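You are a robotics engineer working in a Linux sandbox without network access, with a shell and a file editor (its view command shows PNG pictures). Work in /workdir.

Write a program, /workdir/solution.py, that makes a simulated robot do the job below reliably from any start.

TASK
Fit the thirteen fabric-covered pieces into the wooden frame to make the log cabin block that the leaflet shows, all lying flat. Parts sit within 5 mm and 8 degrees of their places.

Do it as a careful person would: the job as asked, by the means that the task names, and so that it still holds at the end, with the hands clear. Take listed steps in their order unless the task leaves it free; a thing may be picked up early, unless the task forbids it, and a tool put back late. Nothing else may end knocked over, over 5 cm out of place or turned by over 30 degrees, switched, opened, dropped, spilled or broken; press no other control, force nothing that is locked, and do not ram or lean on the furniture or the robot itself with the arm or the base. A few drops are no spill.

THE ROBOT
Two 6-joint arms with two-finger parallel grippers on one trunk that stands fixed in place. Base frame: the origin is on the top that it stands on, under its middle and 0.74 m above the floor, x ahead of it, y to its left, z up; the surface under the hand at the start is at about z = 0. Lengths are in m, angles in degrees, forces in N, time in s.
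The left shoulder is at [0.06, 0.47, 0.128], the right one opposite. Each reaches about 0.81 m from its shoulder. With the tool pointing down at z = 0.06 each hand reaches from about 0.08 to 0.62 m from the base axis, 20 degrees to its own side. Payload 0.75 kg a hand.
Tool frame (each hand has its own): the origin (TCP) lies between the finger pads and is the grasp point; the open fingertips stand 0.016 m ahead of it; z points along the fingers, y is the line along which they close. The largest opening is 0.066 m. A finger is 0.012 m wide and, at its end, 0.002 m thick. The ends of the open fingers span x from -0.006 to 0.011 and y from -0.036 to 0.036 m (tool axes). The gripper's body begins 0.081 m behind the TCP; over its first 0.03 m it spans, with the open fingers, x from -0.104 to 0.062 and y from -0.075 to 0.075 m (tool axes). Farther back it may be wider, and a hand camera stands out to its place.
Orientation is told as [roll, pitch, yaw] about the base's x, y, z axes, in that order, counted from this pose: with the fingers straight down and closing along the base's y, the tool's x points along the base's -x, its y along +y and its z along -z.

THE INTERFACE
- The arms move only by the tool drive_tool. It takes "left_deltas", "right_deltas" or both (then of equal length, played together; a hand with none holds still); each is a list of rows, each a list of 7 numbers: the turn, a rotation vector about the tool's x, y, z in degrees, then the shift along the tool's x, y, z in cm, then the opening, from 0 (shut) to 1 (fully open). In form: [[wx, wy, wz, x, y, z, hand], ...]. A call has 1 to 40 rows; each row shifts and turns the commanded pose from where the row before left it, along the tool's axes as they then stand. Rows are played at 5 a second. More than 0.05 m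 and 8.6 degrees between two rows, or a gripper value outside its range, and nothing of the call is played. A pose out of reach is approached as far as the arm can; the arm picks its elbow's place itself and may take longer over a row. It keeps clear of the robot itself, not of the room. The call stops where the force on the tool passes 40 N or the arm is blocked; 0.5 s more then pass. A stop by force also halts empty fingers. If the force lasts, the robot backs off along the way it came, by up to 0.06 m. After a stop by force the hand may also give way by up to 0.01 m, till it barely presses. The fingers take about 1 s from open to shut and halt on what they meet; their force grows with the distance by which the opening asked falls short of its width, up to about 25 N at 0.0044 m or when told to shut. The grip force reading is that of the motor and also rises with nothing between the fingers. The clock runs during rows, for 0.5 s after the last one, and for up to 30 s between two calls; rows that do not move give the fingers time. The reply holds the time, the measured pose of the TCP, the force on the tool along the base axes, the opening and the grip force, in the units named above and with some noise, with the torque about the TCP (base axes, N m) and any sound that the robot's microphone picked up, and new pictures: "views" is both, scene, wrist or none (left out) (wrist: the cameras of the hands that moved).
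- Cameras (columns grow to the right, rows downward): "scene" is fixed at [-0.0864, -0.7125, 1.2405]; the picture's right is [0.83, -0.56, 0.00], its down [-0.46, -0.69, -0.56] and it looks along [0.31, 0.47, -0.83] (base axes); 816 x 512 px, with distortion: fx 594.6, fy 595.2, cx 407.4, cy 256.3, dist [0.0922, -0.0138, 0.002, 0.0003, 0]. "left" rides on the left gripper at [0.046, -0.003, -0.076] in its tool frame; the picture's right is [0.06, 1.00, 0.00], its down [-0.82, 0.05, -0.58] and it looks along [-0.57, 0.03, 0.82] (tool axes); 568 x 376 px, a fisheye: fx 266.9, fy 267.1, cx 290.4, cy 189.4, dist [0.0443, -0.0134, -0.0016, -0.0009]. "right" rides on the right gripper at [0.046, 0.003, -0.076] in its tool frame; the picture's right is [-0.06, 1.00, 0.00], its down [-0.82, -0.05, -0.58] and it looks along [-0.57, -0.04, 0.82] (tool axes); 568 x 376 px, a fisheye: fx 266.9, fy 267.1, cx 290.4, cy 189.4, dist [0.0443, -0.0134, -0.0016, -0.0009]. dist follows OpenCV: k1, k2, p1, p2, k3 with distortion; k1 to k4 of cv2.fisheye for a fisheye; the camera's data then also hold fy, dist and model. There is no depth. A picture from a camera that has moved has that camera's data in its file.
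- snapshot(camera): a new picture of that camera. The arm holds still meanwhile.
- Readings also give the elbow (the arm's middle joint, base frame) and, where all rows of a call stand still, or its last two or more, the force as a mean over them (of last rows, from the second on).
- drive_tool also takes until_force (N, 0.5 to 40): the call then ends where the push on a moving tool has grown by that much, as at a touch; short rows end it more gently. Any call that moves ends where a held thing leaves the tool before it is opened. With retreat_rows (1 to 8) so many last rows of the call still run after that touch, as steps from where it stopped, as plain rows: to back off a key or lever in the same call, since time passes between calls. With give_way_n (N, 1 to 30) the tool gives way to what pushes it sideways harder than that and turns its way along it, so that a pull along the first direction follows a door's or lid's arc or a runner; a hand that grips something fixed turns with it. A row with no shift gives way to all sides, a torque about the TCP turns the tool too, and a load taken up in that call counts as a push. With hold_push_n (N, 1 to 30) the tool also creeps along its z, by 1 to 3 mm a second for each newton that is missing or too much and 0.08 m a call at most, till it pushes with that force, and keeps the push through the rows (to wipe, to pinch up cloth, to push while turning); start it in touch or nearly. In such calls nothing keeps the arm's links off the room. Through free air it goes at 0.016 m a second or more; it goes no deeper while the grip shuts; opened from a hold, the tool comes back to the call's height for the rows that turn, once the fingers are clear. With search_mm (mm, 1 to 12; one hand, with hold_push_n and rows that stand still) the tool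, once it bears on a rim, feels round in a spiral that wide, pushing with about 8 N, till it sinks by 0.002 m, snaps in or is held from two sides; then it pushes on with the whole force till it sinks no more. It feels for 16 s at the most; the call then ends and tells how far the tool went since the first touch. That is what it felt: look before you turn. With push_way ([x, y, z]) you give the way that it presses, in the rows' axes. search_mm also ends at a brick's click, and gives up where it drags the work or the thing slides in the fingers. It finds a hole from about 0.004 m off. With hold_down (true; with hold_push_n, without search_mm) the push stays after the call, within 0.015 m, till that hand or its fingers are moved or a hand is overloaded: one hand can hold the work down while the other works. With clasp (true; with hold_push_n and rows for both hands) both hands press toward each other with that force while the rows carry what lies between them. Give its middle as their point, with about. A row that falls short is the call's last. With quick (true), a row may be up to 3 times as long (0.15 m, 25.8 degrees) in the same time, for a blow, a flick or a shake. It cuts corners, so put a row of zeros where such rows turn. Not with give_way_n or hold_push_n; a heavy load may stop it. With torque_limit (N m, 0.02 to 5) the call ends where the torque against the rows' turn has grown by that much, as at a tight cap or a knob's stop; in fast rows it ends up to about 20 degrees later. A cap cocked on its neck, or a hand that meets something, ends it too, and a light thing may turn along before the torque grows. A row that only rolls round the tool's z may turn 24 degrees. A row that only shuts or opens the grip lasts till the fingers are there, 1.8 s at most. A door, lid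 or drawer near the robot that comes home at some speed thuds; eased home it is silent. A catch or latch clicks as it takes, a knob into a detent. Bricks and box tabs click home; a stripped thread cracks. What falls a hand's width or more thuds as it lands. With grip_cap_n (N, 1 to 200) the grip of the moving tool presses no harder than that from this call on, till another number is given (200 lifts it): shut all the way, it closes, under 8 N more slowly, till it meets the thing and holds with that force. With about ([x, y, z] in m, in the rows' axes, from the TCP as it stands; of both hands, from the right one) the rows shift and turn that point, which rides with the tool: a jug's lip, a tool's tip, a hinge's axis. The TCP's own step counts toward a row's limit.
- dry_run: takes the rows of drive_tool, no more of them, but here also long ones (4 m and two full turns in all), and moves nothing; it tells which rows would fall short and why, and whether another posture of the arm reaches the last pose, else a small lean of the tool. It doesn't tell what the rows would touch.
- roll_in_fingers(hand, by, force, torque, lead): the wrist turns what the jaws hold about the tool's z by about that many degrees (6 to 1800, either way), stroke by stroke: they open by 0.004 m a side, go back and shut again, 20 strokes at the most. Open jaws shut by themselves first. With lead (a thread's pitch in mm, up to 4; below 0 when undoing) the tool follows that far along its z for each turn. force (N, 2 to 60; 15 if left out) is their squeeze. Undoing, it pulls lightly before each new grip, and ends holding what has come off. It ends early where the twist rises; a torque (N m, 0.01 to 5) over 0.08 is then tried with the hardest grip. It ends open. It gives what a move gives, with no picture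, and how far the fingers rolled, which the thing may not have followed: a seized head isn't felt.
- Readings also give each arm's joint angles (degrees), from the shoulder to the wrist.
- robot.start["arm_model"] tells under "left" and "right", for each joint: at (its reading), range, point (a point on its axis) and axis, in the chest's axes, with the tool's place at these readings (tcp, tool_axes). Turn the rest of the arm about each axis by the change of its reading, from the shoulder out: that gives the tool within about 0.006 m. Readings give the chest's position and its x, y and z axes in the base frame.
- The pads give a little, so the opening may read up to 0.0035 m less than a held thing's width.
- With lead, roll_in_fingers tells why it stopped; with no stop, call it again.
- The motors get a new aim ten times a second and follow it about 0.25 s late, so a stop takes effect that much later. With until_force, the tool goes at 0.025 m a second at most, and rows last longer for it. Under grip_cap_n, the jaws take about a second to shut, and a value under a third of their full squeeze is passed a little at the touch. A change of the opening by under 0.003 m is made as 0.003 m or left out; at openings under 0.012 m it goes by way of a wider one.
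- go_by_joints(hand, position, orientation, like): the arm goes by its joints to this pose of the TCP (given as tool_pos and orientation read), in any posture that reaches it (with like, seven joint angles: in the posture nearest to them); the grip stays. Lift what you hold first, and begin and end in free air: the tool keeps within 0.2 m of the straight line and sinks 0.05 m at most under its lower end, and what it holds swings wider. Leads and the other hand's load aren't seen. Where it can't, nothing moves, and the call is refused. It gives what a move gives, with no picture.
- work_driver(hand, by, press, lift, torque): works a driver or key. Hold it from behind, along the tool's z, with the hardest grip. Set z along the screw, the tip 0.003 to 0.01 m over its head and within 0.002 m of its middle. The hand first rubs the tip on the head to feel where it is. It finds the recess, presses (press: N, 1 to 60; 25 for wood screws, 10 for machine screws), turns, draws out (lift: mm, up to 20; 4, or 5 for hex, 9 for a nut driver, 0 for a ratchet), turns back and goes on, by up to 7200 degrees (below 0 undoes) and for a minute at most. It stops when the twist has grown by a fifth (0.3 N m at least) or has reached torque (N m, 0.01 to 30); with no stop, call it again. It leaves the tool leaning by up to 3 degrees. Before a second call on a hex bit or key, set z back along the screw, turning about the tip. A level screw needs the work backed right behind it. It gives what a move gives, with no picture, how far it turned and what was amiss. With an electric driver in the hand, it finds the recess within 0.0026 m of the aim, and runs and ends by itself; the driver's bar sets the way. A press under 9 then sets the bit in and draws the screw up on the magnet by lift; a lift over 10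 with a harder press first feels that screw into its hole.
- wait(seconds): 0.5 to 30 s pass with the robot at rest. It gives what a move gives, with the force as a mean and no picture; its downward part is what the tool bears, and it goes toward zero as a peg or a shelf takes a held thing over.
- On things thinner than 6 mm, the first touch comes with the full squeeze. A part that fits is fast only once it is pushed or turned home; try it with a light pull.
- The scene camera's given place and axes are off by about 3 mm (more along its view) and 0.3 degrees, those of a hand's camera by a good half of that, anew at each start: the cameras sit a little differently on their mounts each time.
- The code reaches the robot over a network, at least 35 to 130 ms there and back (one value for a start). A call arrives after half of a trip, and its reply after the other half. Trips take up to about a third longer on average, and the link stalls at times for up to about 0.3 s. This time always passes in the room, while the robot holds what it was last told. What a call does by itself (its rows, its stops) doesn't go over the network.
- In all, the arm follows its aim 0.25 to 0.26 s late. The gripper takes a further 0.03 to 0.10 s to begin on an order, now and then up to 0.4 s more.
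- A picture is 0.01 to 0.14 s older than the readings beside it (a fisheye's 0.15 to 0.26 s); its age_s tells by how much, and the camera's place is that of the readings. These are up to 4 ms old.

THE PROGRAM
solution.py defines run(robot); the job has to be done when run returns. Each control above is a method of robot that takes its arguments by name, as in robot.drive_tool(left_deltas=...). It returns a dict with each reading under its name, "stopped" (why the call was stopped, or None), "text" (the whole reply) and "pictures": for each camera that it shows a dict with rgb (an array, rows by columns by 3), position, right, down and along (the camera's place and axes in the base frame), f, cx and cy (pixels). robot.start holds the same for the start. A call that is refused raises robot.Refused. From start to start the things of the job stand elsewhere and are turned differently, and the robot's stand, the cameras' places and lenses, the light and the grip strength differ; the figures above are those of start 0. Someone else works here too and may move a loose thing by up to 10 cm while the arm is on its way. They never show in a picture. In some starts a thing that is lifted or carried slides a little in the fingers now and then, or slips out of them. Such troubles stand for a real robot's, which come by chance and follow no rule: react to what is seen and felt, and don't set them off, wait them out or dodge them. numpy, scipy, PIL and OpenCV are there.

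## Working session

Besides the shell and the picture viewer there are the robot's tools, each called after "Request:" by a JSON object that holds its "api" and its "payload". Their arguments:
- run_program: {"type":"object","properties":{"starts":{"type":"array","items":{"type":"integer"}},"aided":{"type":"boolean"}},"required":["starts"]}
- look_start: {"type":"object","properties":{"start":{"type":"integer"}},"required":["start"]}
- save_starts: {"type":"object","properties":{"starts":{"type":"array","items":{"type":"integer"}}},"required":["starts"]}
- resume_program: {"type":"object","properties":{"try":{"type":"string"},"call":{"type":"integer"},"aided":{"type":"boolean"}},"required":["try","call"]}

Start 0 reads:
clock: 0.0
left_tool_pos: [0.3195, 0.1503, 0.2362]
left_orientation: [1.0, 0.8, -0.3]
left_force: [-1.1, 0.5, 0.3]
left_moment: [0.05, 0.03, -0.01]
left_finger_gap: 0.066
left_gripper_force: 0.0
left_joint angles: [50.9, 11.3, 0.0, 73.8, 0.0, 96.1, 50.6]
left_elbow: [0.1339, 0.379, 0.411]
right_tool_pos: [0.3276, -0.1278, 0.2115]
right_orientation: [-0.9, 0.9, 0.5]
right_force: [0.9, -0.4, 0.0]
right_moment: [-0.02, 0.02, -0.02]
right_finger_gap: 0.066
right_gripper_force: 0.0
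right_joint angles: [51.9, 15.8, 0.0, 72.1, 0.1, 93.4, 51.4]
right_elbow: [0.1461, -0.3599, 0.4001]
chest position: [0.0002, 0.0, 0.1281]
chest axes: [[1.0, -0.0002, 0.0], [0.0002, 1.0, 0.0], [0.0, 0.0, 1.0]]
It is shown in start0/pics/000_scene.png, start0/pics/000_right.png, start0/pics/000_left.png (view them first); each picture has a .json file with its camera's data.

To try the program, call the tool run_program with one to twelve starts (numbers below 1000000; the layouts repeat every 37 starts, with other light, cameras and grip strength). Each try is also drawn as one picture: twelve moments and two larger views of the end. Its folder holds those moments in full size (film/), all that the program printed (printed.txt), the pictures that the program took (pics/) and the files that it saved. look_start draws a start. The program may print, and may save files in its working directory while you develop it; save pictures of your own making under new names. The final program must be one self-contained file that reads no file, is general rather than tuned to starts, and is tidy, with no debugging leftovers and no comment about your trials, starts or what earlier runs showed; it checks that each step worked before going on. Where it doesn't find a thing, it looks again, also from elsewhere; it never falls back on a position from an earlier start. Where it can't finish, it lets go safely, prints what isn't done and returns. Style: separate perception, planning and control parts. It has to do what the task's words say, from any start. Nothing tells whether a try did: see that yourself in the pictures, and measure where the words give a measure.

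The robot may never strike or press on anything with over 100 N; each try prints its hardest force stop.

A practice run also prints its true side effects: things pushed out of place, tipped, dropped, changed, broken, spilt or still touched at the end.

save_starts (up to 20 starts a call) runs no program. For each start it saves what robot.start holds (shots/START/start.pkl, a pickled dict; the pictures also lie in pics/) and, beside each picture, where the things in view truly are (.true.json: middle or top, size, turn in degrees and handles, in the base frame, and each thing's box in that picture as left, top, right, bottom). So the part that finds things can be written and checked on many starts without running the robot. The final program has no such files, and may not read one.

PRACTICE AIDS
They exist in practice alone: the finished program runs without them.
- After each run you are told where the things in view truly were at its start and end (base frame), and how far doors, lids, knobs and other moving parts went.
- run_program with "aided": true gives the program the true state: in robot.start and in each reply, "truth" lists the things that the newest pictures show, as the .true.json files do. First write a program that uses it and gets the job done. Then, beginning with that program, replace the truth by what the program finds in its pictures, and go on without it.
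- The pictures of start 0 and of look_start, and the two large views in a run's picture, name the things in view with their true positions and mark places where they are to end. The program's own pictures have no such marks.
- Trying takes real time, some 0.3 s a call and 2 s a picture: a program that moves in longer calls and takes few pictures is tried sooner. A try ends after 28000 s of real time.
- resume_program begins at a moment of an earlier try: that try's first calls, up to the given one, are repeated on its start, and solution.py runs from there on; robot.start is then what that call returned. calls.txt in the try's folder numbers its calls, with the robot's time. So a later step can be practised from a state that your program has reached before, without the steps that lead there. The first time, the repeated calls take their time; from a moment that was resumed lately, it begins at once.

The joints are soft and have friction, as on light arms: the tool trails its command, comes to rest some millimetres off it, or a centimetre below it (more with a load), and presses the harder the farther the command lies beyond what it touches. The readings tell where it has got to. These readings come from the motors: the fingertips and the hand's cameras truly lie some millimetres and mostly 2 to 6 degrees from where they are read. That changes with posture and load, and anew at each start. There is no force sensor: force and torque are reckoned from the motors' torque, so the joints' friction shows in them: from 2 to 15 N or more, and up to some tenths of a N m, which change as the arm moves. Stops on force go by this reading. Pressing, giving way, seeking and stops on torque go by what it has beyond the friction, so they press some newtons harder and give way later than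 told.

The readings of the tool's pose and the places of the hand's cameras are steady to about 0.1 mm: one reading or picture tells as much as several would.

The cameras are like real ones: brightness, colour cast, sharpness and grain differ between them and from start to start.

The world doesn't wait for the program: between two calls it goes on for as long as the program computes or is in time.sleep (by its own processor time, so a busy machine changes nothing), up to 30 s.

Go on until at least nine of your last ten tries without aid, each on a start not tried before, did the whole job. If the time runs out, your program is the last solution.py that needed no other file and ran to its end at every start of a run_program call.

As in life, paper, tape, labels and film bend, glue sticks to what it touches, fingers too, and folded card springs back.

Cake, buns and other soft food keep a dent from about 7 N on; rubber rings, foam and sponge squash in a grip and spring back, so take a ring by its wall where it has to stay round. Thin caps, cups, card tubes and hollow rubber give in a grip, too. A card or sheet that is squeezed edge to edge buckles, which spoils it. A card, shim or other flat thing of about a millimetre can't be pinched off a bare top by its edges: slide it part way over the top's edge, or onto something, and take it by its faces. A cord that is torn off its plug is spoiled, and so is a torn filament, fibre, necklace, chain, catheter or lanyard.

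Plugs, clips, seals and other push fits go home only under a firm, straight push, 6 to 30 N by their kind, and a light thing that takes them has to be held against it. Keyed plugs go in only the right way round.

```bash
cd /workdir; ls -laR . | head -50; cat start0/pics/*.json; nproc; python3 -c "import cv2, numpy, scipy; print(cv2.__version__, numpy.__version__, scipy.__version__)"
```

```text
.:
total 16
drwxr-xr-x  4 agent agent 4096 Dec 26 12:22 .
drwxr-xr-x 22 root  root  4096 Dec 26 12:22 ..
drwxr-xr-x  2 agent agent 4096 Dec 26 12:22 pics
drwxr-xr-x  3 agent agent 4096 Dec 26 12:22 start0

./pics:
total 8
drwxr-xr-x 2 agent agent 4096 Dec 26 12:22 .
drwxr-xr-x 4 agent agent 4096 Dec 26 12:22 ..

./start0:
total 12
drwxr-xr-x 3 agent agent 4096 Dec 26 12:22 .
drwxr-xr-x 4 agent agent 4096 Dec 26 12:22 ..
drwxr-xr-x 2 agent agent 4096 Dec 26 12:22 pics

./start0/pics:
total 1304
drwxr-xr-x 2 agent agent   4096 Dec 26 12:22 .
drwxr-xr-x 3 agent agent   4096 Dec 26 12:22 ..
-rw-r--r-- 1 agent agent    276 Jan  1  1970 000_left.json
-rw-r--r-- 1 agent agent 306311 Jan  1  1970 000_left.png
-rw-r--r-- 1 agent agent    278 Jan  1  1970 000_right.json
-rw-r--r-- 1 agent agent 304553 Jan  1  1970 000_right.png
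-rw-r--r-- 1 agent agent    277 Jan  1  1970 000_scene.json
-rw-r--r-- 1 agent agent 697635 Jan  1  1970 000_scene.png
{"position": [0.2743, 0.1458, 0.3127], "right": [-0.0541, 0.9983, 0.0194], "down": [0.8244, 0.0337, 0.5652], "along": [0.5635, 0.0465, -0.8248], "f": 266.9, "cx": 290.4, "cy": 189.4, "fy": 267.1, "dist": [0.0443, -0.0134, -0.0016, -0.0009], "model": "fisheye", "age_s": 0.195}{"position": [0.2815, -0.1242, 0.2889], "right": [0.0508, 0.9985, -0.0157], "down": [0.8254, -0.0331, 0.5636], "along": [0.5622, -0.0415, -0.826], "f": 266.9, "cx": 290.4, "cy": 189.4, "fy": 267.1, "dist": [0.0443, -0.0134, -0.0016, -0.0009], "model": "fisheye", "age_s": 0.182}{"position": [-0.0864, -0.7125, 1.2405], "right": [0.8303, -0.5574, 0.0], "down": [-0.4611, -0.6868, -0.5618], "along": [0.3132, 0.4665, -0.8272], "f": 594.6, "cx": 407.4, "cy": 256.3, "fy": 595.2, "dist": [0.0922, -0.0138, 0.002, 0.0003, 0], "model": "radial", "age_s": 0.129}2
4.12.0 2.3.5 1.16.1
```

View /workdir/start0/pics/000_scene.png

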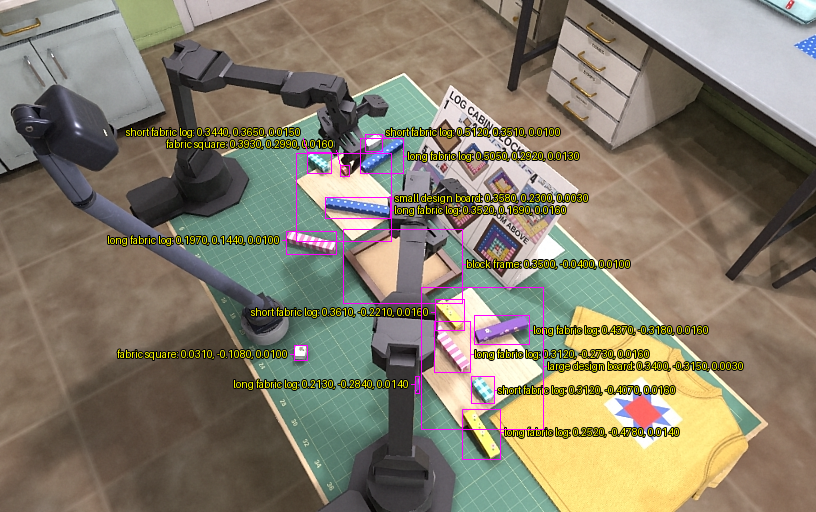

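View /workdir/start0/pics/000_right.png

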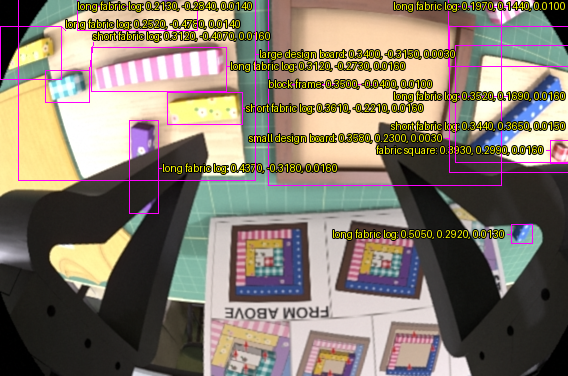

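View /workdir/start0/pics/000_left.png

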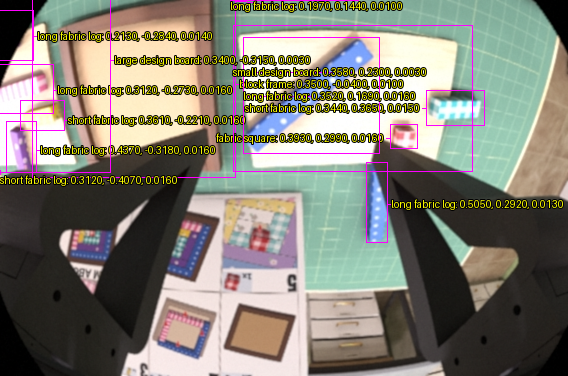

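Request:
{"api": "save_starts", "payload": {"starts": [0,1,2,3,4,5,6,7,8,9,10,11,12,13,14,15,16,17,18,19]}}

```text
shots/0: start.pkl, pics/000_scene.true.json, pics/000_right.true.json, pics/000_left.true.json
shots/1: start.pkl, pics/000_scene.true.json, pics/000_right.true.json, pics/000_left.true.json
shots/2: start.pkl, pics/000_scene.true.json, pics/000_right.true.json, pics/000_left.true.json
shots/3: start.pkl, pics/000_scene.true.json, pics/000_right.true.json, pics/000_left.true.json
shots/4: start.pkl, pics/000_scene.true.json, pics/000_right.true.json, pics/000_left.true.json
shots/5: start.pkl, pics/000_scene.true.json, pics/000_right.true.json, pics/000_left.true.json
shots/6: start.pkl, pics/000_scene.true.json, pics/000_right.true.json, pics/000_left.true.json
shots/7: start.pkl, pics/000_scene.true.json, pics/000_right.true.json, pics/000_left.true.json
shots/8: start.pkl, pics/000_scene.true.json, pics/000_right.true.json, pics/000_left.true.json
shots/9: start.pkl, pics/000_scene.true.json, pics/000_right.true.json, pics/000_left.true.json
shots/10: start.pkl, pics/000_scene.true.json, pics/000_right.true.json, pics/000_left.true.json
shots/11: start.pkl, pics/000_scene.true.json, pics/000_right.true.json, pics/000_left.true.json
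shots/12: start.pkl, pics/000_scene.true.json, pics/000_right.true.json, pics/000_left.true.json
shots/13: start.pkl, pics/000_scene.true.json, pics/000_right.true.json, pics/000_left.true.json
shots/14: start.pkl, pics/000_scene.true.json, pics/000_right.true.json, pics/000_left.true.json
shots/15: start.pkl, pics/000_scene.true.json, pics/000_right.true.json, pics/000_left.true.json
shots/16: start.pkl, pics/000_scene.true.json, pics/000_right.true.json, pics/000_left.true.json
shots/17: start.pkl, pics/000_scene.true.json, pics/000_right.true.json, pics/000_left.true.json
shots/18: start.pkl, pics/000_scene.true.json, pics/000_right.true.json, pics/000_left.true.json
shots/19: start.pkl, pics/000_scene.true.json, pics/000_right.true.json, pics/000_left.true.json
```

```bash
cd /workdir; ls shots/0 shots/0/pics; cat shots/0/pics/000_scene.true.json; python3 -c "
import pickle
d=pickle.load(open('shots/0/start.pkl','rb'))
for k,v in d.items():
    if k=='pictures':
        for c,p in v.items(): print(c,{a:(b if a!='rgb' else b.shape) for a,b in p.items()})
    else: print(k,repr(v))
"; pip list 2>/dev/null
```

```text
shots/0:
pics
start.pkl

shots/0/pics:
000_left.json
000_left.png
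000_left.true.json
000_right.json
000_right.png
000_right.true.json
000_scene.json
000_scene.png
000_scene.true.json
{"time_s": 0.0, "things": [{"name": "block frame", "centre": [0.35, -0.04, 0.01], "size": [0.211, 0.211, 0.02], "yaw": -90.0, "tilt": 0, "foot_top_z": [0.0, 0.02], "box": [343, 229, 462, 303]}, {"name": "fabric square", "centre": [0.393, 0.299, 0.016], "size": [0.025, 0.025, 0.02], "yaw": 6.0, "tilt": 0, "foot_top_z": [0.006, 0.026], "box": [340, 165, 349, 176]}, {"name": "fabric square", "centre": [0.031, -0.108, 0.01], "size": [0.025, 0.025, 0.02], "yaw": -37.0, "tilt": 0, "foot_top_z": [0.0, 0.02], "box": [294, 345, 307, 360]}, {"name": "short fabric log", "centre": [0.512, 0.351, 0.01], "size": [0.05, 0.025, 0.02], "yaw": 5.0, "tilt": 0, "foot_top_z": [0.0, 0.02], "box": [365, 134, 382, 151]}, {"name": "short fabric log", "centre": [0.312, -0.407, 0.016], "size": [0.05, 0.025, 0.02], "yaw": -90.0, "tilt": 0, "foot_top_z": [0.006, 0.026], "box": [471, 376, 494, 403]}, {"name": "short fabric log", "centre": [0.344, 0.365, 0.015], "size": [0.075, 0.025, 0.02], "yaw": -83.0, "tilt": 8, "foot_top_z": [0.0, 0.031], "box": [307, 152, 331, 173]}, {"name": "short fabric log", "centre": [0.361, -0.221, 0.016], "size": [0.075, 0.025, 0.02], "yaw": -88.0, "tilt": 0, "foot_top_z": [0.006, 0.026], "box": [435, 299, 464, 330]}, {"name": "long fabric log", "centre": [0.252, -0.478, 0.014], "size": [0.1, 0.025, 0.02], "yaw": -94.0, "tilt": 4, "foot_top_z": [0.0, 0.027], "box": [462, 409, 500, 459]}, {"name": "long fabric log", "centre": [0.213, -0.284, 0.014], "size": [0.1, 0.025, 0.02], "yaw": -120.0, "tilt": 7, "foot_top_z": [0.0, 0.029], "box": [415, 376, 419, 393]}, {"name": "long fabric log", "centre": [0.437, -0.318, 0.016], "size": [0.125, 0.025, 0.02], "yaw": -15.0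, "tilt": 0, "foot_top_z": [0.006, 0.026], "box": [474, 315, 529, 344]}, {"name": "long fabric log", "centre": [0.197, 0.144, 0.01], "size": [0.125, 0.025, 0.02], "yaw": -51.0, "tilt": 0, "foot_top_z": [0.0, 0.02], "box": [286, 231, 336, 254]}, {"name": "long fabric log", "centre": [0.312, -0.273, 0.016], "size": [0.15, 0.025, 0.02], "yaw": -90.0, "tilt": 0, "foot_top_z": [0.006, 0.026], "box": [434, 321, 470, 372]}, {"name": "long fabric log", "centre": [0.505, 0.292, 0.013], "size": [0.15, 0.025, 0.02], "yaw": -169.0, "tilt": 2, "foot_top_z": [0.0, 0.026], "box": [360, 138, 403, 173]}, {"name": "long fabric log", "centre": [0.352, 0.169, 0.016], "size": [0.175, 0.025, 0.02], "yaw": -45.0, "tilt": 0, "foot_top_z": [0.006, 0.026], "box": [325, 197, 390, 218]}, {"name": "small design board", "centre": [0.358, 0.23, 0.003], "size": [0.26, 0.17, 0.006], "yaw": -85.0, "tilt": 0, "foot_top_z": [0.0, 0.006], "box": [296, 153, 391, 241]}, {"name": "large design board", "centre": [0.34, -0.315, 0.003], "size": [0.26, 0.225, 0.006], "yaw": -90.0, "tilt": 0, "foot_top_z": [0.0, 0.006], "box": [421, 287, 543, 429]}]}stopped None
text 'clock: 0.0\nleft_tool_pos: [0.3195, 0.1503, 0.2362]\nleft_orientation: [1.0, 0.8, -0.3]\nleft_force: [-1.1, 0.5, 0.3]\nleft_moment: [0.05, 0.03, -0.01]\nleft_finger_gap: 0.066\nleft_gripper_force: 0.0\nleft_joint angles: [50.9, 11.3, 0.0, 73.8, 0.0, 96.1, 50.6]\nleft_elbow: [0.1339, 0.379, 0.411]\nright_tool_pos: [0.3276, -0.1278, 0.2115]\nright_orientation: [-0.9, 0.9, 0.5]\nright_force: [0.9, -0.4, 0.0]\nright_moment: [-0.02, 0.02, -0.02]\nright_finger_gap: 0.066\nright_gripper_force: 0.0\nright_joint angles: [51.9, 15.8, 0.0, 72.1, 0.1, 93.4, 51.4]\nright_elbow: [0.1461, -0.3599, 0.4001]\nchest position: [0.0002, 0.0, 0.1281]\nchest axes: [[1.0, -0.0002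, 0.0], [0.0002, 1.0, 0.0], [0.0, 0.0, 1.0]]'
clock 0.0
left_tool_pos [0.3195, 0.1503, 0.2362]
left_orientation [1.0, 0.8, -0.3]
left_force [-1.1, 0.5, 0.3]
left_moment [0.05, 0.03, -0.01]
left_finger_gap 0.066
left_gripper_force 0.0
left_joint angles [50.9, 11.3, 0.0, 73.8, 0.0, 96.1, 50.6]
left_elbow [0.1339, 0.379, 0.411]
right_tool_pos [0.3276, -0.1278, 0.2115]
right_orientation [-0.9, 0.9, 0.5]
right_force [0.9, -0.4, 0.0]
right_moment [-0.02, 0.02, -0.02]
right_finger_gap 0.066
right_gripper_force 0.0
right_joint angles [51.9, 15.8, 0.0, 72.1, 0.1, 93.4, 51.4]
right_elbow [0.1461, -0.3599, 0.4001]
chest position [0.0002, 0.0, 0.1281]
chest axes [[1.0, -0.0002, 0.0], [0.0002, 1.0, 0.0], [0.0, 0.0, 1.0]]
scene {'position': array([-0.0864, -0.7125,  1.2405]), 'right': array([ 0.8303, -0.5574,  0.    ]), 'down': array([-0.4611, -0.6868, -0.5618]), 'along': array([ 0.3132,  0.4665, -0.8272]), 'f': 594.6, 'cx': 407.4, 'cy': 256.3, 'fy': 595.2, 'dist': array([ 0.0922, -0.0138,  0.002 ,  0.0003,  0.    ]), 'model': 'radial', 'age_s': 0.129, 'rgb': (512, 816, 3)}
right {'position': array([ 0.2815, -0.1242,  0.2889]), 'right': array([ 0.0508,  0.9985, -0.0157]), 'down': array([ 0.8254, -0.0331,  0.5636]), 'along': array([ 0.5622, -0.0415, -0.826 ]), 'f': 266.9, 'cx': 290.4, 'cy': 189.4, 'fy': 267.1, 'dist': array([ 0.0443, -0.0134, -0.0016, -0.0009]), 'model': 'fisheye', 'age_s': 0.182, 'rgb': (376, 568, 3)}
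left {'position': array([0.2743, 0.1458, 0.3127]), 'right': array([-0.0541,  0.9983,  0.0194]), 'down': array([0.8244, 0.0337, 0.5652]), 'along': array([ 0.5635,  0.0465, -0.8248]), 'f': 266.9, 'cx': 290.4, 'cy': 189.4, 'fy': 267.1, 'dist': array([ 0.0443, -0.0134, -0.0016, -0.0009]), 'model': 'fisheye', 'age_s': 0.195, 'rgb': (376, 568, 3)}
arm_model {'left': {'at': [50.94, 11.31, 0.0, 73.85, 0.0, 96.12, 50.55], 'range': [[-175.0, 175.0], [-104.0, 70.0], [0.0, 0.0], [2.0, 178.0], [-175.0, 175.0], [-105.0, 126.0], [-175.0, 175.0]], 'point': [[0.06, 0.47, -0.048], [0.06, 0.47, 0.0], [0.06, 0.47, 0.0], [0.1339, 0.379, 0.2825], [0.2595, 0.2242, 0.2994], [0.3222, 0.1469, 0.3079], [0.3208, 0.1487, 0.2032]], 'axis': [[0.0, 0.0, -1.0], [0.7765, 0.6302, 0.0], [0.0, 0.0, 0.0], [0.7765, 0.6302, 0.0], [-0.6279, 0.7737, -0.0845], [0.7765, 0.6302, -0.0001], [0.0141, -0.0172, 0.9998]], 'slides': [False, False, False, False, False, False, False], 'tcp': [0.3195, 0.1503, 0.1082], 'tool_axes': [[-0.9999, 0.0058, 0.0134], [0.006, 0.9998, 0.0171], [-0.0133, 0.0172, -0.9998]]}, 'right': {'at': [51.92, 15.83, 0.0, 72.11, 0.14, 93.36, 51.39], 'range': [[-175.0, 175.0], [-104.0, 70.0], [0.0, 0.0], [2.0, 178.0], [-175.0, 175.0], [-105.0, 126.0], [-175.0, 175.0]], 'point': [[0.06, -0.47, -0.048], [0.06, -0.47, 0.0], [0.06, -0.47, 0.0], [0.1458, -0.3605, 0.2724], [0.2691, -0.2031, 0.2796], [0.3307, -0.1245, 0.2832], [0.329, -0.1262, 0.1784]], 'axis': [[0.0, 0.0, 1.0], [-0.7872, 0.6167, 0.0], [0.0, 0.0, 0.0], [-0.7872, 0.6167, 0.0], [0.6163, 0.7867, 0.0359], [-0.7872, 0.6166, 0.0024], [-0.016, -0.0165, -0.9997]], 'slides': [False, False, False, False, False, False, False], 'tcp': [0.3276, -0.1277, 0.0835], 'tool_axes': [[-0.9998, -0.0086, 0.0153], [-0.0088, 0.9998, -0.0163], [-0.0152, -0.0165, -0.9998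]]}}
```

Request:
{"api": "save_starts", "payload": {"starts": [20,21,22,23,24,25,26,27,28,29,30,31,32,33,34,35,36]}}

```text
shots/20: start.pkl, pics/000_scene.true.json, pics/000_right.true.json, pics/000_left.true.json
shots/21: start.pkl, pics/000_scene.true.json, pics/000_right.true.json, pics/000_left.true.json
shots/22: start.pkl, pics/000_scene.true.json, pics/000_right.true.json, pics/000_left.true.json
shots/23: start.pkl, pics/000_scene.true.json, pics/000_right.true.json, pics/000_left.true.json
shots/24: start.pkl, pics/000_scene.true.json, pics/000_right.true.json, pics/000_left.true.json
shots/25: start.pkl, pics/000_scene.true.json, pics/000_right.true.json, pics/000_left.true.json
shots/26: start.pkl, pics/000_scene.true.json, pics/000_right.true.json, pics/000_left.true.json
shots/27: start.pkl, pics/000_scene.true.json, pics/000_right.true.json, pics/000_left.true.json
shots/28: start.pkl, pics/000_scene.true.json, pics/000_right.true.json, pics/000_left.true.json
shots/29: start.pkl, pics/000_scene.true.json, pics/000_right.true.json, pics/000_left.true.json
shots/30: start.pkl, pics/000_scene.true.json, pics/000_right.true.json, pics/000_left.true.json
shots/31: start.pkl, pics/000_scene.true.json, pics/000_right.true.json, pics/000_left.true.json
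shots/32: start.pkl, pics/000_scene.true.json, pics/000_right.true.json, pics/000_left.true.json
shots/33: start.pkl, pics/000_scene.true.json, pics/000_right.true.json, pics/000_left.true.json
shots/34: start.pkl, pics/000_scene.true.json, pics/000_right.true.json, pics/000_left.true.json
shots/35: start.pkl, pics/000_scene.true.json, pics/000_right.true.json, pics/000_left.true.json
shots/36: start.pkl, pics/000_scene.true.json, pics/000_right.true.json, pics/000_left.true.json
```

View /workdir/v/s0.png

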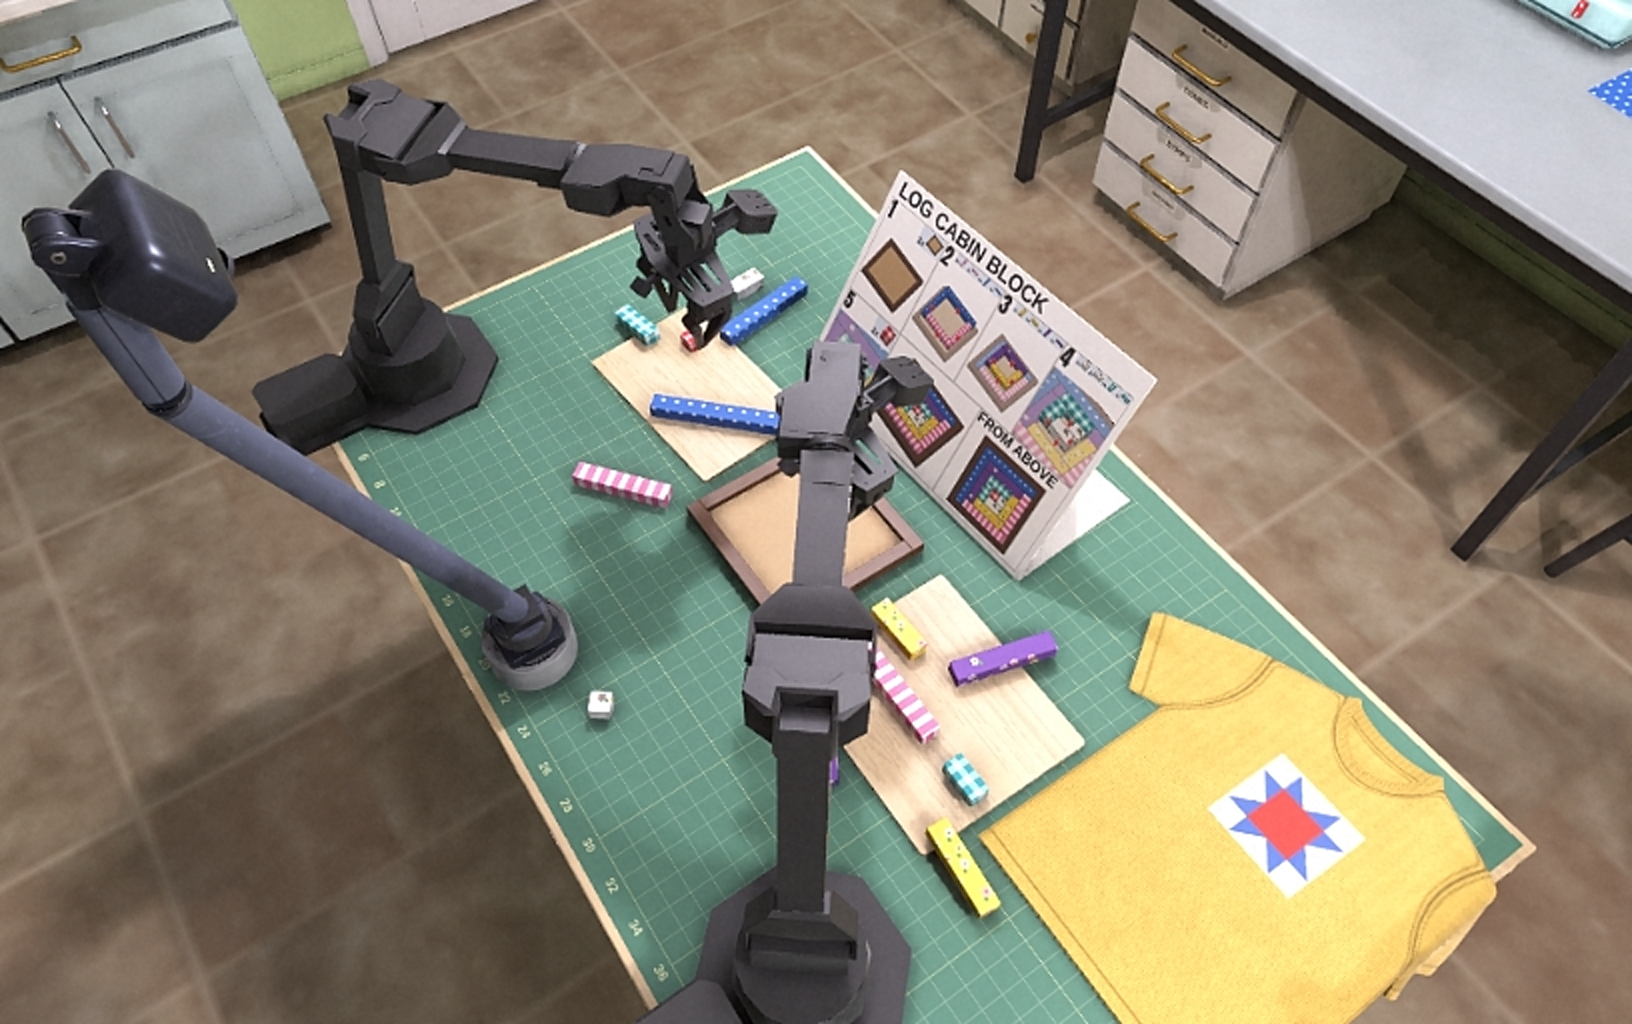

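View /workdir/v/w0.png

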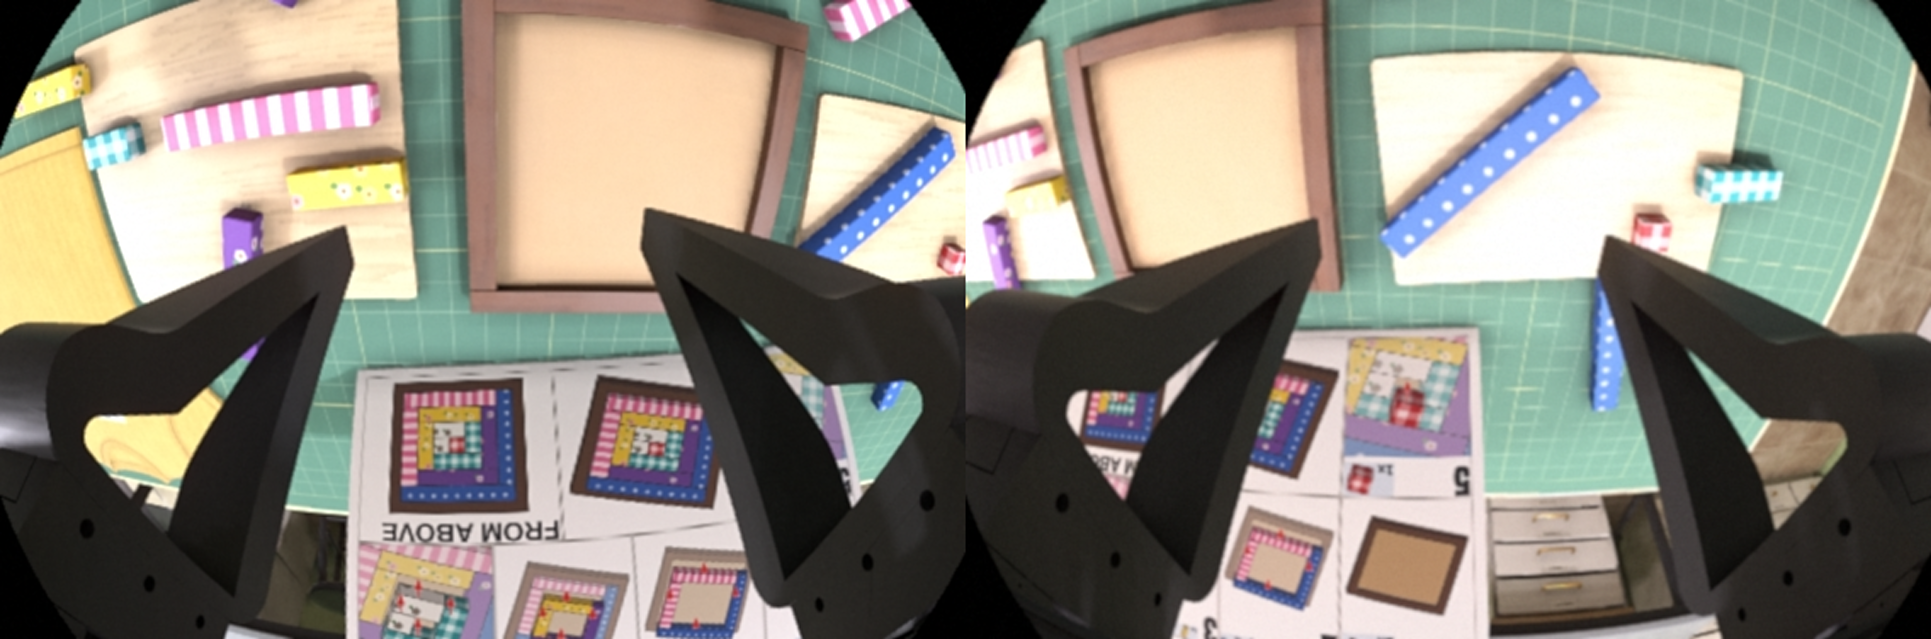

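```bash
cd /workdir; python3 -c "
import pickle,cv2,numpy as np,json
ims=[]
for s in range(37):
    d=pickle.load(open(f'shots/{s}/start.pkl','rb'))
    im=d['pictures']['scene']['rgb'][:,:,::-1].copy()
    im=im[40:512,130:740].copy()
    cv2.putText(im,str(s),(5,25),0,0.9,(0,0,255),2)
    ims.append(im)
for k in range(0,36,9):
    g=np.vstack([np.hstack(ims[k+3*r+1:k+3*r+4]) for r in range(3)])
    cv2.imwrite(f'v/grid{k//9}.jpg',g,[1,90])
for s in range(37):
    T={}
    for c in ['scene','left','right']:
        for t in json.load(open(f'shots/{s}/pics/000_{c}.true.json'))['things']:
            T[(t['name'],tuple(t['centre']))]=t
    d=pickle.load(open(f'shots/{s}/start.pkl','rb'))
    print(s,len(T),[(t['name'][:5],t['centre'][:2],t['yaw']) for t in T.values() if 'fabric' not in t['name']], d['pictures']['scene']['position'], d['arm_model']['left']['point'][1],d['chest position'])
"
```

```text
0 16 [('block', [0.35, -0.04], -90.0), ('small', [0.358, 0.23], -85.0), ('large', [0.34, -0.315], -90.0)] [-0.0864 -0.7125  1.2405] [0.06, 0.47, 0.0] [0.0002, 0.0, 0.1281]
1 16 [('block', [0.314, 0.017], -95.0), ('large', [0.344, -0.259], -93.0), ('small', [0.325, 0.281], -91.0)] [-0.1585  0.6745  1.1849] [0.06, 0.47, 0.0] [-0.0001, -0.0, 0.128]
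2 16 [('block', [0.298, -0.002], -92.0), ('small', [0.283, 0.294], -88.0), ('large', [0.29, -0.265], -90.0)] [-0.287  -0.5731  0.6607] [0.06, 0.47, 0.0] [0.0, -0.0, 0.128]
3 16 [('block', [0.319, 0.045], -91.0), ('large', [0.328, -0.214], -89.0), ('small', [0.327, 0.307], -85.0)] [-0.395   0.6727  1.2103] [0.06, 0.47, 0.0] [0.0, 0.0, 0.128]
4 16 [('block', [0.322, -0.032], -93.0), ('small', [0.34, 0.235], -90.0), ('large', [0.35, -0.315], -91.0)] [-0.4321 -1.1124  1.2058] [0.06, 0.47, 0.0] [0.0, 0.0001, 0.1279]
5 16 [('block', [0.33, 0.06], -90.0), ('small', [0.34, 0.335], -90.0), ('large', [0.34, -0.215], -90.0)] [-0.2244  0.7035  1.2293] [0.06, 0.47, 0.0] [0.0002, 0.0, 0.1279]
6 16 [('block', [0.28, 0.06], -90.0), ('log c', [0.575, 0.033], -90.0), ('large', [0.29, -0.215], -90.0)] [-0.2221 -0.4302  0.7557] [0.06, 0.47, 0.0] [0.0, 0.0, 0.128]
7 16 [('block', [0.33, 0.06], -90.0), ('small', [0.34, 0.335], -90.0), ('large', [0.363, -0.222], -89.0)] [-0.566   1.0533  1.2054] [0.06, 0.47, 0.0] [-0.0002, -0.0, 0.1279]
8 16 [('block', [0.35, -0.05], -88.0), ('small', [0.351, 0.226], -91.0), ('large', [0.333, -0.315], -87.0)] [-0.1295  1.4131  1.0306] [0.06, 0.47, 0.0] [-0.0002, -0.0001, 0.1281]
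9 16 [('block', [0.33, -0.04], -90.0), ('small', [0.34, 0.235], -90.0), ('large', [0.354, -0.314], -86.0)] [0.0088 0.57   0.8575] [0.06, 0.47, 0.0] [0.0001, 0.0, 0.1281]
10 16 [('block', [0.33, -0.04], -90.0), ('small', [0.34, 0.235], -90.0), ('large', [0.344, -0.318], -88.0)] [ 0.0699 -0.6547  0.8675] [0.06, 0.47, 0.0] [-0.0, 0.0, 0.1281]
11 16 [('block', [0.347, 0.017], -87.0), ('small', [0.336, 0.288], -89.0), ('large', [0.352, -0.264], -90.0)] [-0.2693  0.8948  1.1101] [0.06, 0.47, 0.0] [-0.0, -0.0001, 0.1281]
12 16 [('block', [0.353, 0.02], -89.0), ('small', [0.34, 0.285], -90.0), ('large', [0.34, -0.265], -90.0)] [-0.5715  1.2017  1.0936] [0.06, 0.47, 0.0] [-0.0, -0.0, 0.1279]
13 16 [('block', [0.348, 0.069], -84.0), ('small', [0.334, 0.35], -84.0), ('large', [0.343, -0.206], -88.0)] [-0.4548  0.9238  0.8879] [0.06, 0.47, 0.0] [-0.0, 0.0, 0.1278]
14 16 [('block', [0.312, 0.069], -89.0), ('small', [0.34, 0.335], -90.0), ('large', [0.34, -0.215], -90.0)] [-0.5678  1.0035  1.2952] [0.06, 0.47, 0.0] [-0.0001, -0.0002, 0.128]
15 16 [('block', [0.33, -0.04], -90.0), ('small', [0.349, 0.25], -99.0), ('large', [0.346, -0.305], -89.0)] [-0.3385  0.5769  0.4667] [0.06, 0.47, 0.0] [0.0001, -0.0001, 0.128]
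16 16 [('block', [0.313, 0.026], -87.0), ('large', [0.357, -0.256], -89.0), ('small', [0.34, 0.285], -90.0)] [-0.2636  1.1908  1.3027] [0.06, 0.47, 0.0] [0.0002, -0.0, 0.1279]
17 16 [('block', [0.33, -0.04], -90.0), ('small', [0.333, 0.25], -88.0), ('large', [0.34, -0.315], -90.0)] [-0.7416  1.0212  1.0569] [0.06, 0.47, 0.0] [0.0, 0.0002, 0.1278]
18 16 [('block', [0.356, -0.041], -85.0), ('large', [0.344, -0.32], -91.0), ('small', [0.333, 0.227], -91.0)] [-0.4547  0.8073  0.95  ] [0.06, 0.47, 0.0] [0.0002, -0.0, 0.1279]
19 16 [('block', [0.311, -0.035], -85.0), ('small', [0.323, 0.245], -87.0), ('large', [0.363, -0.316], -87.0)] [-0.8105  1.3715  1.3815] [0.06, 0.47, 0.0] [-0.0, 0.0002, 0.128]
20 16 [('block', [0.335, -0.061], -91.0), ('large', [0.34, -0.315], -90.0), ('small', [0.362, 0.241], -94.0)] [-0.3258  0.6275  0.6536] [0.06, 0.47, 0.0] [-0.0002, -0.0001, 0.128]
21 16 [('block', [0.335, 0.065], -92.0), ('large', [0.336, -0.215], -90.0), ('small', [0.34, 0.335], -90.0)] [-0.3937  0.8963  0.9617] [0.06, 0.47, 0.0] [0.0, -0.0001, 0.128]
22 16 [('block', [0.338, 0.013], -91.0), ('large', [0.34, -0.265], -90.0), ('small', [0.34, 0.285], -90.0)] [-0.5826  1.1342  1.2179] [0.06, 0.47, 0.0] [0.0001, 0.0001, 0.1281]
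23 16 [('block', [0.33, -0.04], -90.0), ('small', [0.34, 0.235], -90.0), ('large', [0.336, -0.31], -90.0)] [-0.1182  0.6962  1.2112] [0.06, 0.47, 0.0] [0.0001, 0.0, 0.128]
24 16 [('block', [0.28, 0.01], -90.0), ('small', [0.28, 0.283], -93.0), ('log c', [0.585, 0.011], -90.0)] [-0.1002  0.7125  1.2   ] [0.06, 0.47, 0.0] [-0.0, 0.0002, 0.128]Traceback (most recent call last):
  File "<string>", line 19, in <module>
    print(s,len(T),[(t['name'][:5],t['centre'][:2],t['yaw']) for t in T.values() if 'fabric' not in t['name']], d['pictures']['scene']['position'], d['arm_model']['left']['point'][1],d['chest position'])
                                                   ~^^^^^^^
KeyError: 'yaw'
```

View /workdir/v/grid0.jpg

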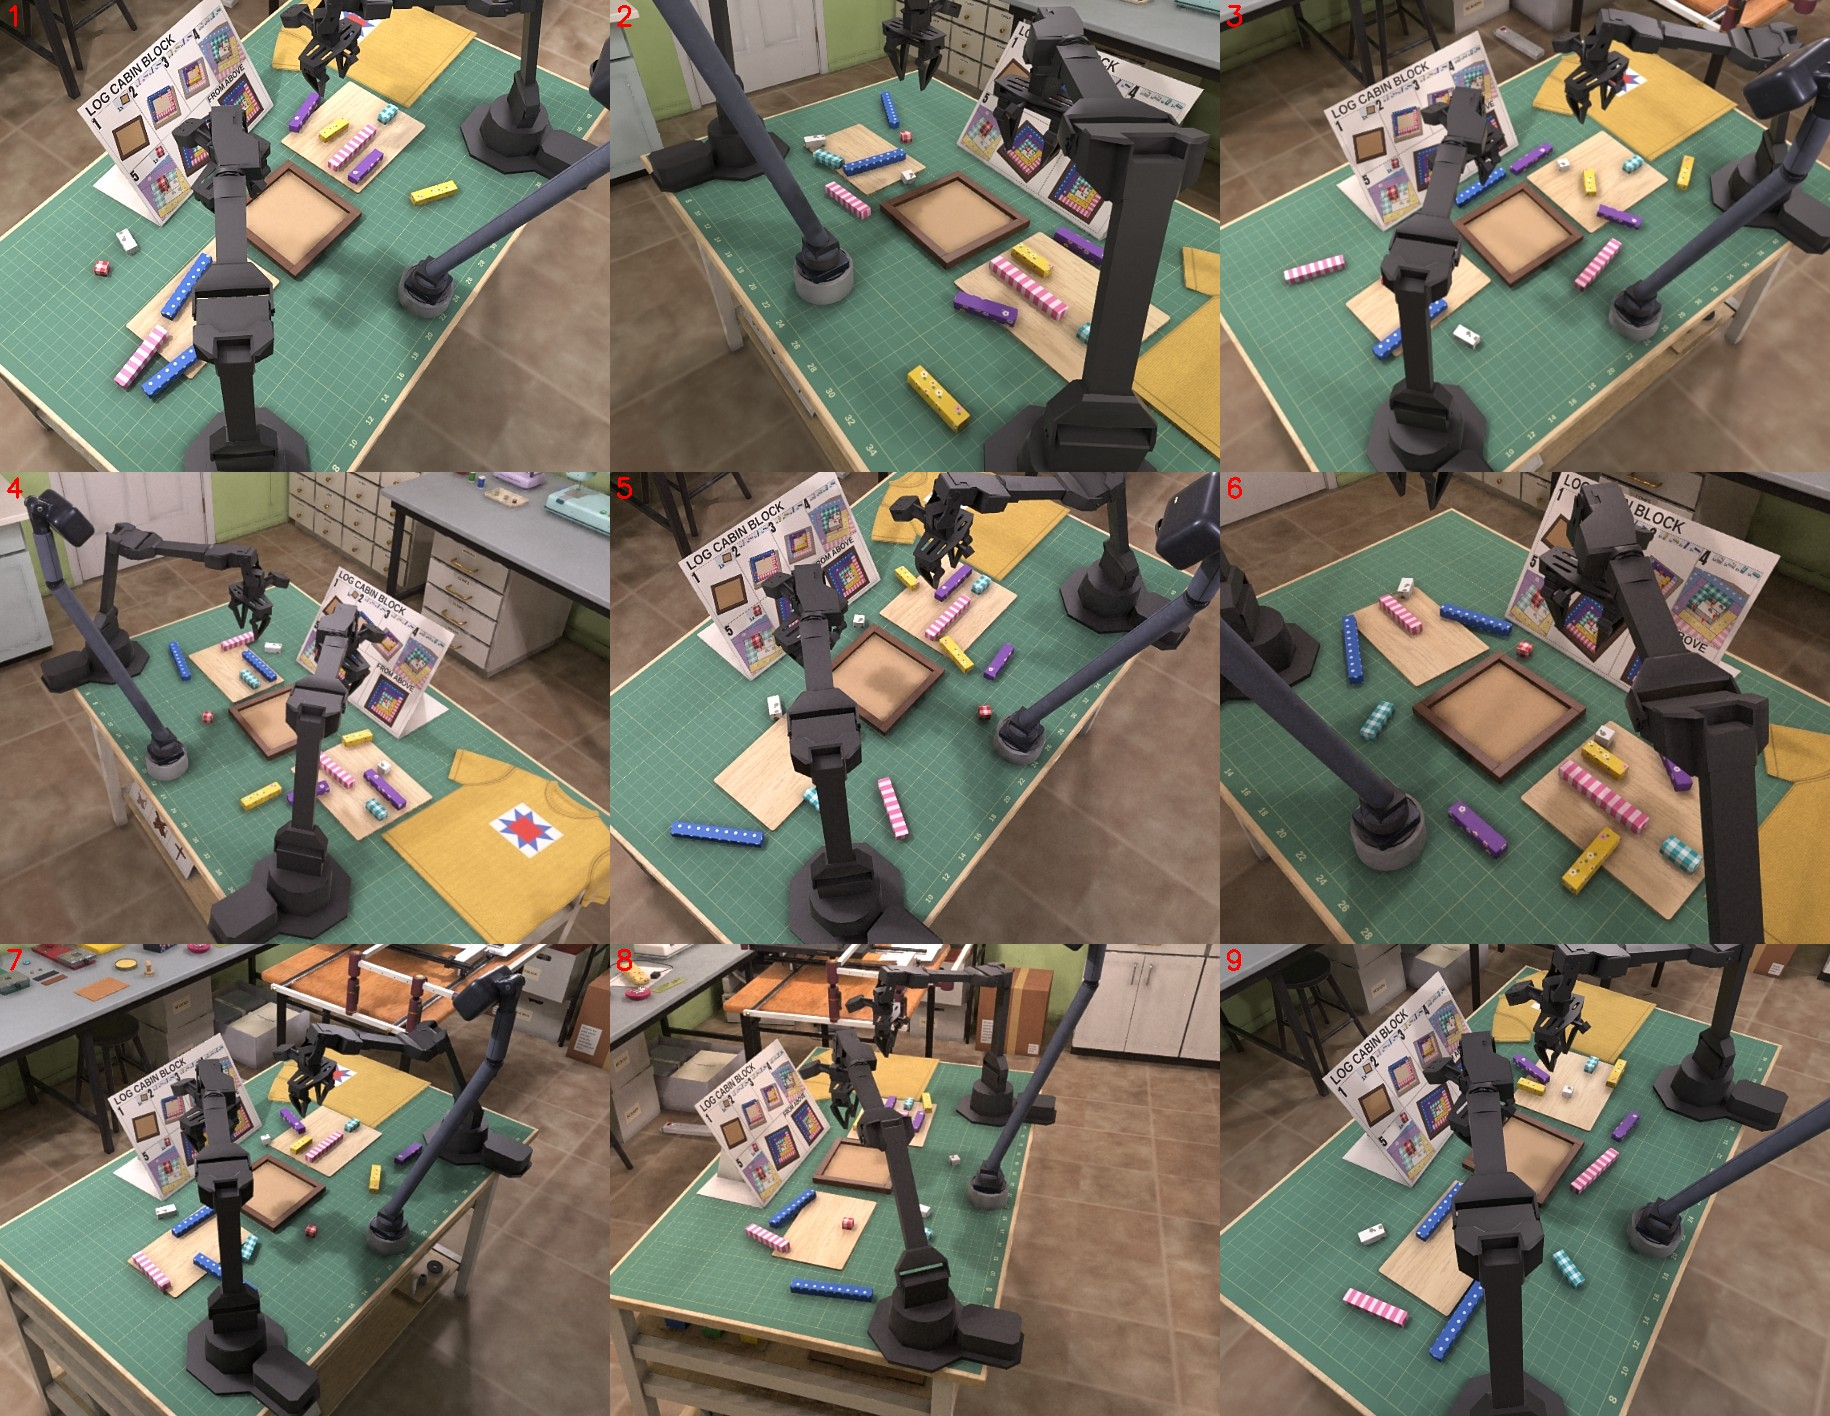

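```bash
cd /workdir; cat > dev/common.py <<'E'
import pickle,cv2,numpy as np,json
def truth(s):
    T={}
    for c in ['scene','left','right']:
        for t in json.load(open(f'/workdir/shots/{s}/pics/000_{c}.true.json'))['things']:
            T[(t['name'],tuple(t.get('centre',t.get('top',[0]))))]=t
    return list(T.values())
def start(s): return pickle.load(open(f'/workdir/shots/{s}/start.pkl','rb'))
E
python3 -c "
import sys; sys.path.insert(0,'dev')
from common import *
names=set()
for s in range(37):
    T=truth(s)
    for t in T:
        names.add(t['name'])
        if 'yaw' not in t or 'log c' in t['name']: print(s,t)
print(names)
for s in range(25,37):
    T=truth(s);d=start(s)
    print(s,len(T),[(t['name'][:5],t['centre'][:2],t.get('yaw')) for t in T if 'fabric' not in t['name']], d['pictures']['scene']['position'])
im=np.full((800,1400,3),255,np.uint8)
def P(x,y): return (int(700-y*1000),int(700-x*1000))
for s in range(37):
    for t in truth(s):
        if 'yaw' not in t: continue
        c=t['centre'];a=np.radians(t['yaw']);L,W=t['size'][:2]
        u=np.array([np.cos(a),np.sin(a)]);v=np.array([-u[1],u[0]])
        pts=[P(*(np.array(c[:2])+i*L/2*u+j*W/2*v)) for i,j in [(1,1),(1,-1),(-1,-1),(-1,1)]]
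        col=(200,200,200) if 'board' in t['name'] else (0,0,0) if 'fabric' not in t['name'] else [(0,0,255),(0,160,0),(255,0,0),(200,0,200),(0,160,200),(160,160,0),(100,100,100)][round(L/.025)-1]
        cv2.polylines(im,[np.array(pts)],True,col,1)
for y in (-.47,0,.47): cv2.circle(im,P(.06 if y else 0,y),10,(0,0,0),-1)
for x in np.arange(0,.7,.1): cv2.putText(im,'%.1f'%x,P(x,.69),0,.5,(0,0,0))
for y in np.arange(-.6,.7,.1): cv2.putText(im,'%.1f'%y,P(-.08,y),0,.5,(0,0,0))
cv2.imwrite('v/lay.png',im)
tl=[(t['tilt'],t['size'],t['foot_top_z']) for s in range(37) for t in truth(s) if 'fabric' in t['name'] and (t['tilt']>8 or t['size'][2]!=0.02 or t['foot_top_z'][1]>0.033)]
print(tl)
"
```

```text
6 {'name': 'log cabin leaflet', 'centre': [0.575, 0.033, 0.133], 'size': [0.42, 0.193, 0.265], 'yaw': -90.0, 'tilt': 0, 'foot_top_z': [0.0, 0.265], 'box': [146, 174, 524, 425]}
24 {'name': 'log cabin leaflet', 'centre': [0.585, 0.011, 0.133], 'size': [0.42, 0.193, 0.265], 'yaw': -90.0, 'tilt': 0, 'foot_top_z': [0.0, 0.265], 'box': [226, 205, 506, 412]}
25 {'name': 'yellow t-shirt', 'centre': [0.471, -0.472, -0.001], 'corners': [[0.636, -0.638, -0.003], [0.586, -0.223, 0.003], [0.24, -0.308, 0.002], [0.24, -0.642, 0.002]], 'top_z': 0.007, 'own_corners': [[0.24, -0.308, 0.002], [0.24, -0.642, 0.002], [0.584, -0.654, -0.087], [0.586, -0.223, 0.003]], 'lies_open': 1.0, 'neck': [0.674, -0.475, 0.002], 'box': [64, -71, 477, 256]}
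26 {'name': 'log cabin leaflet', 'centre': [0.621, -0.019, 0.133], 'size': [0.42, 0.193, 0.265], 'yaw': -89.0, 'tilt': 0, 'foot_top_z': [0.0, 0.265], 'box': [284, 202, 518, 394]}
30 {'name': 'log cabin leaflet', 'centre': [0.621, -0.04, 0.133], 'size': [0.42, 0.193, 0.265], 'yaw': -93.0, 'tilt': 0, 'foot_top_z': [0.0, 0.265], 'box': [246, 195, 497, 384]}
35 {'name': 'log cabin leaflet', 'centre': [0.616, 0.034, 0.133], 'size': [0.42, 0.193, 0.265], 'yaw': -84.0, 'tilt': 0, 'foot_top_z': [0.0, 0.265], 'box': [215, 200, 528, 426]}
{'log cabin leaflet', 'short fabric log', 'large design board', 'yellow t-shirt', 'block frame', 'small design board', 'fabric square', 'long fabric log'}
25 16 [('block', [0.298, 0.116], -90.0), ('yello', [0.471, -0.472], None), ('small', [0.29, 0.385], -90.0)] [-0.3049 -0.6129  1.3134]
26 16 [('block', [0.322, -0.033], -90.0), ('small', [0.34, 0.235], -90.0), ('log c', [0.621, -0.019], -89.0)] [-1.1016  1.335   1.2847]
27 16 [('block', [0.314, 0.043], -87.0), ('large', [0.337, -0.223], -90.0), ('small', [0.34, 0.335], -90.0)] [-0.3034  1.2647  1.3234]
28 16 [('block', [0.353, -0.039], -86.0), ('small', [0.34, 0.235], -90.0), ('large', [0.337, -0.314], -90.0)] [-0.1625  1.2117  1.331 ]
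29 16 [('block', [0.276, 0.003], -90.0), ('small', [0.28, 0.285], -85.0), ('large', [0.29, -0.265], -90.0)] [-0.1539 -0.7591  1.0978]
30 16 [('block', [0.348, -0.036], -91.0), ('small', [0.34, 0.235], -90.0), ('log c', [0.621, -0.04], -93.0)] [-0.2504  0.7011  1.2305]
31 16 [('block', [0.33, -0.04], -90.0), ('small', [0.315, 0.233], -84.0), ('large', [0.36, -0.305], -96.0)] [0.0068 0.5769 0.8717]
32 16 [('block', [0.328, -0.053], -89.0), ('large', [0.364, -0.313], -88.0), ('small', [0.34, 0.235], -90.0)] [-0.244  -0.8664  1.1453]
33 16 [('block', [0.315, -0.025], -92.0), ('large', [0.354, -0.308], -93.0), ('small', [0.34, 0.235], -90.0)] [ 0.0519 -0.1803  1.0596]
34 16 [('block', [0.33, -0.04], -90.0), ('small', [0.34, 0.235], -90.0), ('large', [0.34, -0.315], -90.0)] [-0.3061 -0.8094  1.0945]
35 16 [('block', [0.33, 0.06], -90.0), ('large', [0.352, -0.211], -88.0), ('log c', [0.616, 0.034], -84.0)] [-0.1923 -0.5708  1.221 ]
36 16 [('block', [0.339, -0.034], -95.0), ('small', [0.34, 0.235], -90.0), ('large', [0.365, -0.319], -92.0)] [-0.3341 -1.1417  1.2999]
[(10, [0.125, 0.025, 0.02], [0.0, 0.029]), (18, [0.025, 0.025, 0.02], [0.0, 0.026]), (10, [0.1, 0.025, 0.02], [0.0, 0.031]), (11, [0.075, 0.025, 0.02], [0.0, 0.028]), (15, [0.025, 0.025, 0.02], [-0.001, 0.028]), (18, [0.075, 0.025, 0.02], [0.0, 0.026]), (17, [0.025, 0.025, 0.02], [-0.001, 0.027]), (17, [0.1, 0.025, 0.02], [0.0, 0.026]), (9, [0.175, 0.025, 0.02], [0.0, 0.028]), (24, [0.025, 0.025, 0.02], [-0.001, 0.028]), (15, [0.05, 0.025, 0.02], [0.0, 0.029]), (17, [0.05, 0.025, 0.02], [0.0, 0.026]), (14, [0.075, 0.025, 0.02], [0.0, 0.03]), (21, [0.025, 0.025, 0.02], [-0.001, 0.027]), (9, [0.125, 0.025, 0.02], [0.0, 0.031]), (18, [0.025, 0.025, 0.02], [-0.001, 0.029]), (15, [0.075, 0.025, 0.02], [0.0, 0.03]), (19, [0.075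, 0.025, 0.02], [0.0, 0.026]), (11, [0.1, 0.025, 0.02], [0.0, 0.03])]
```

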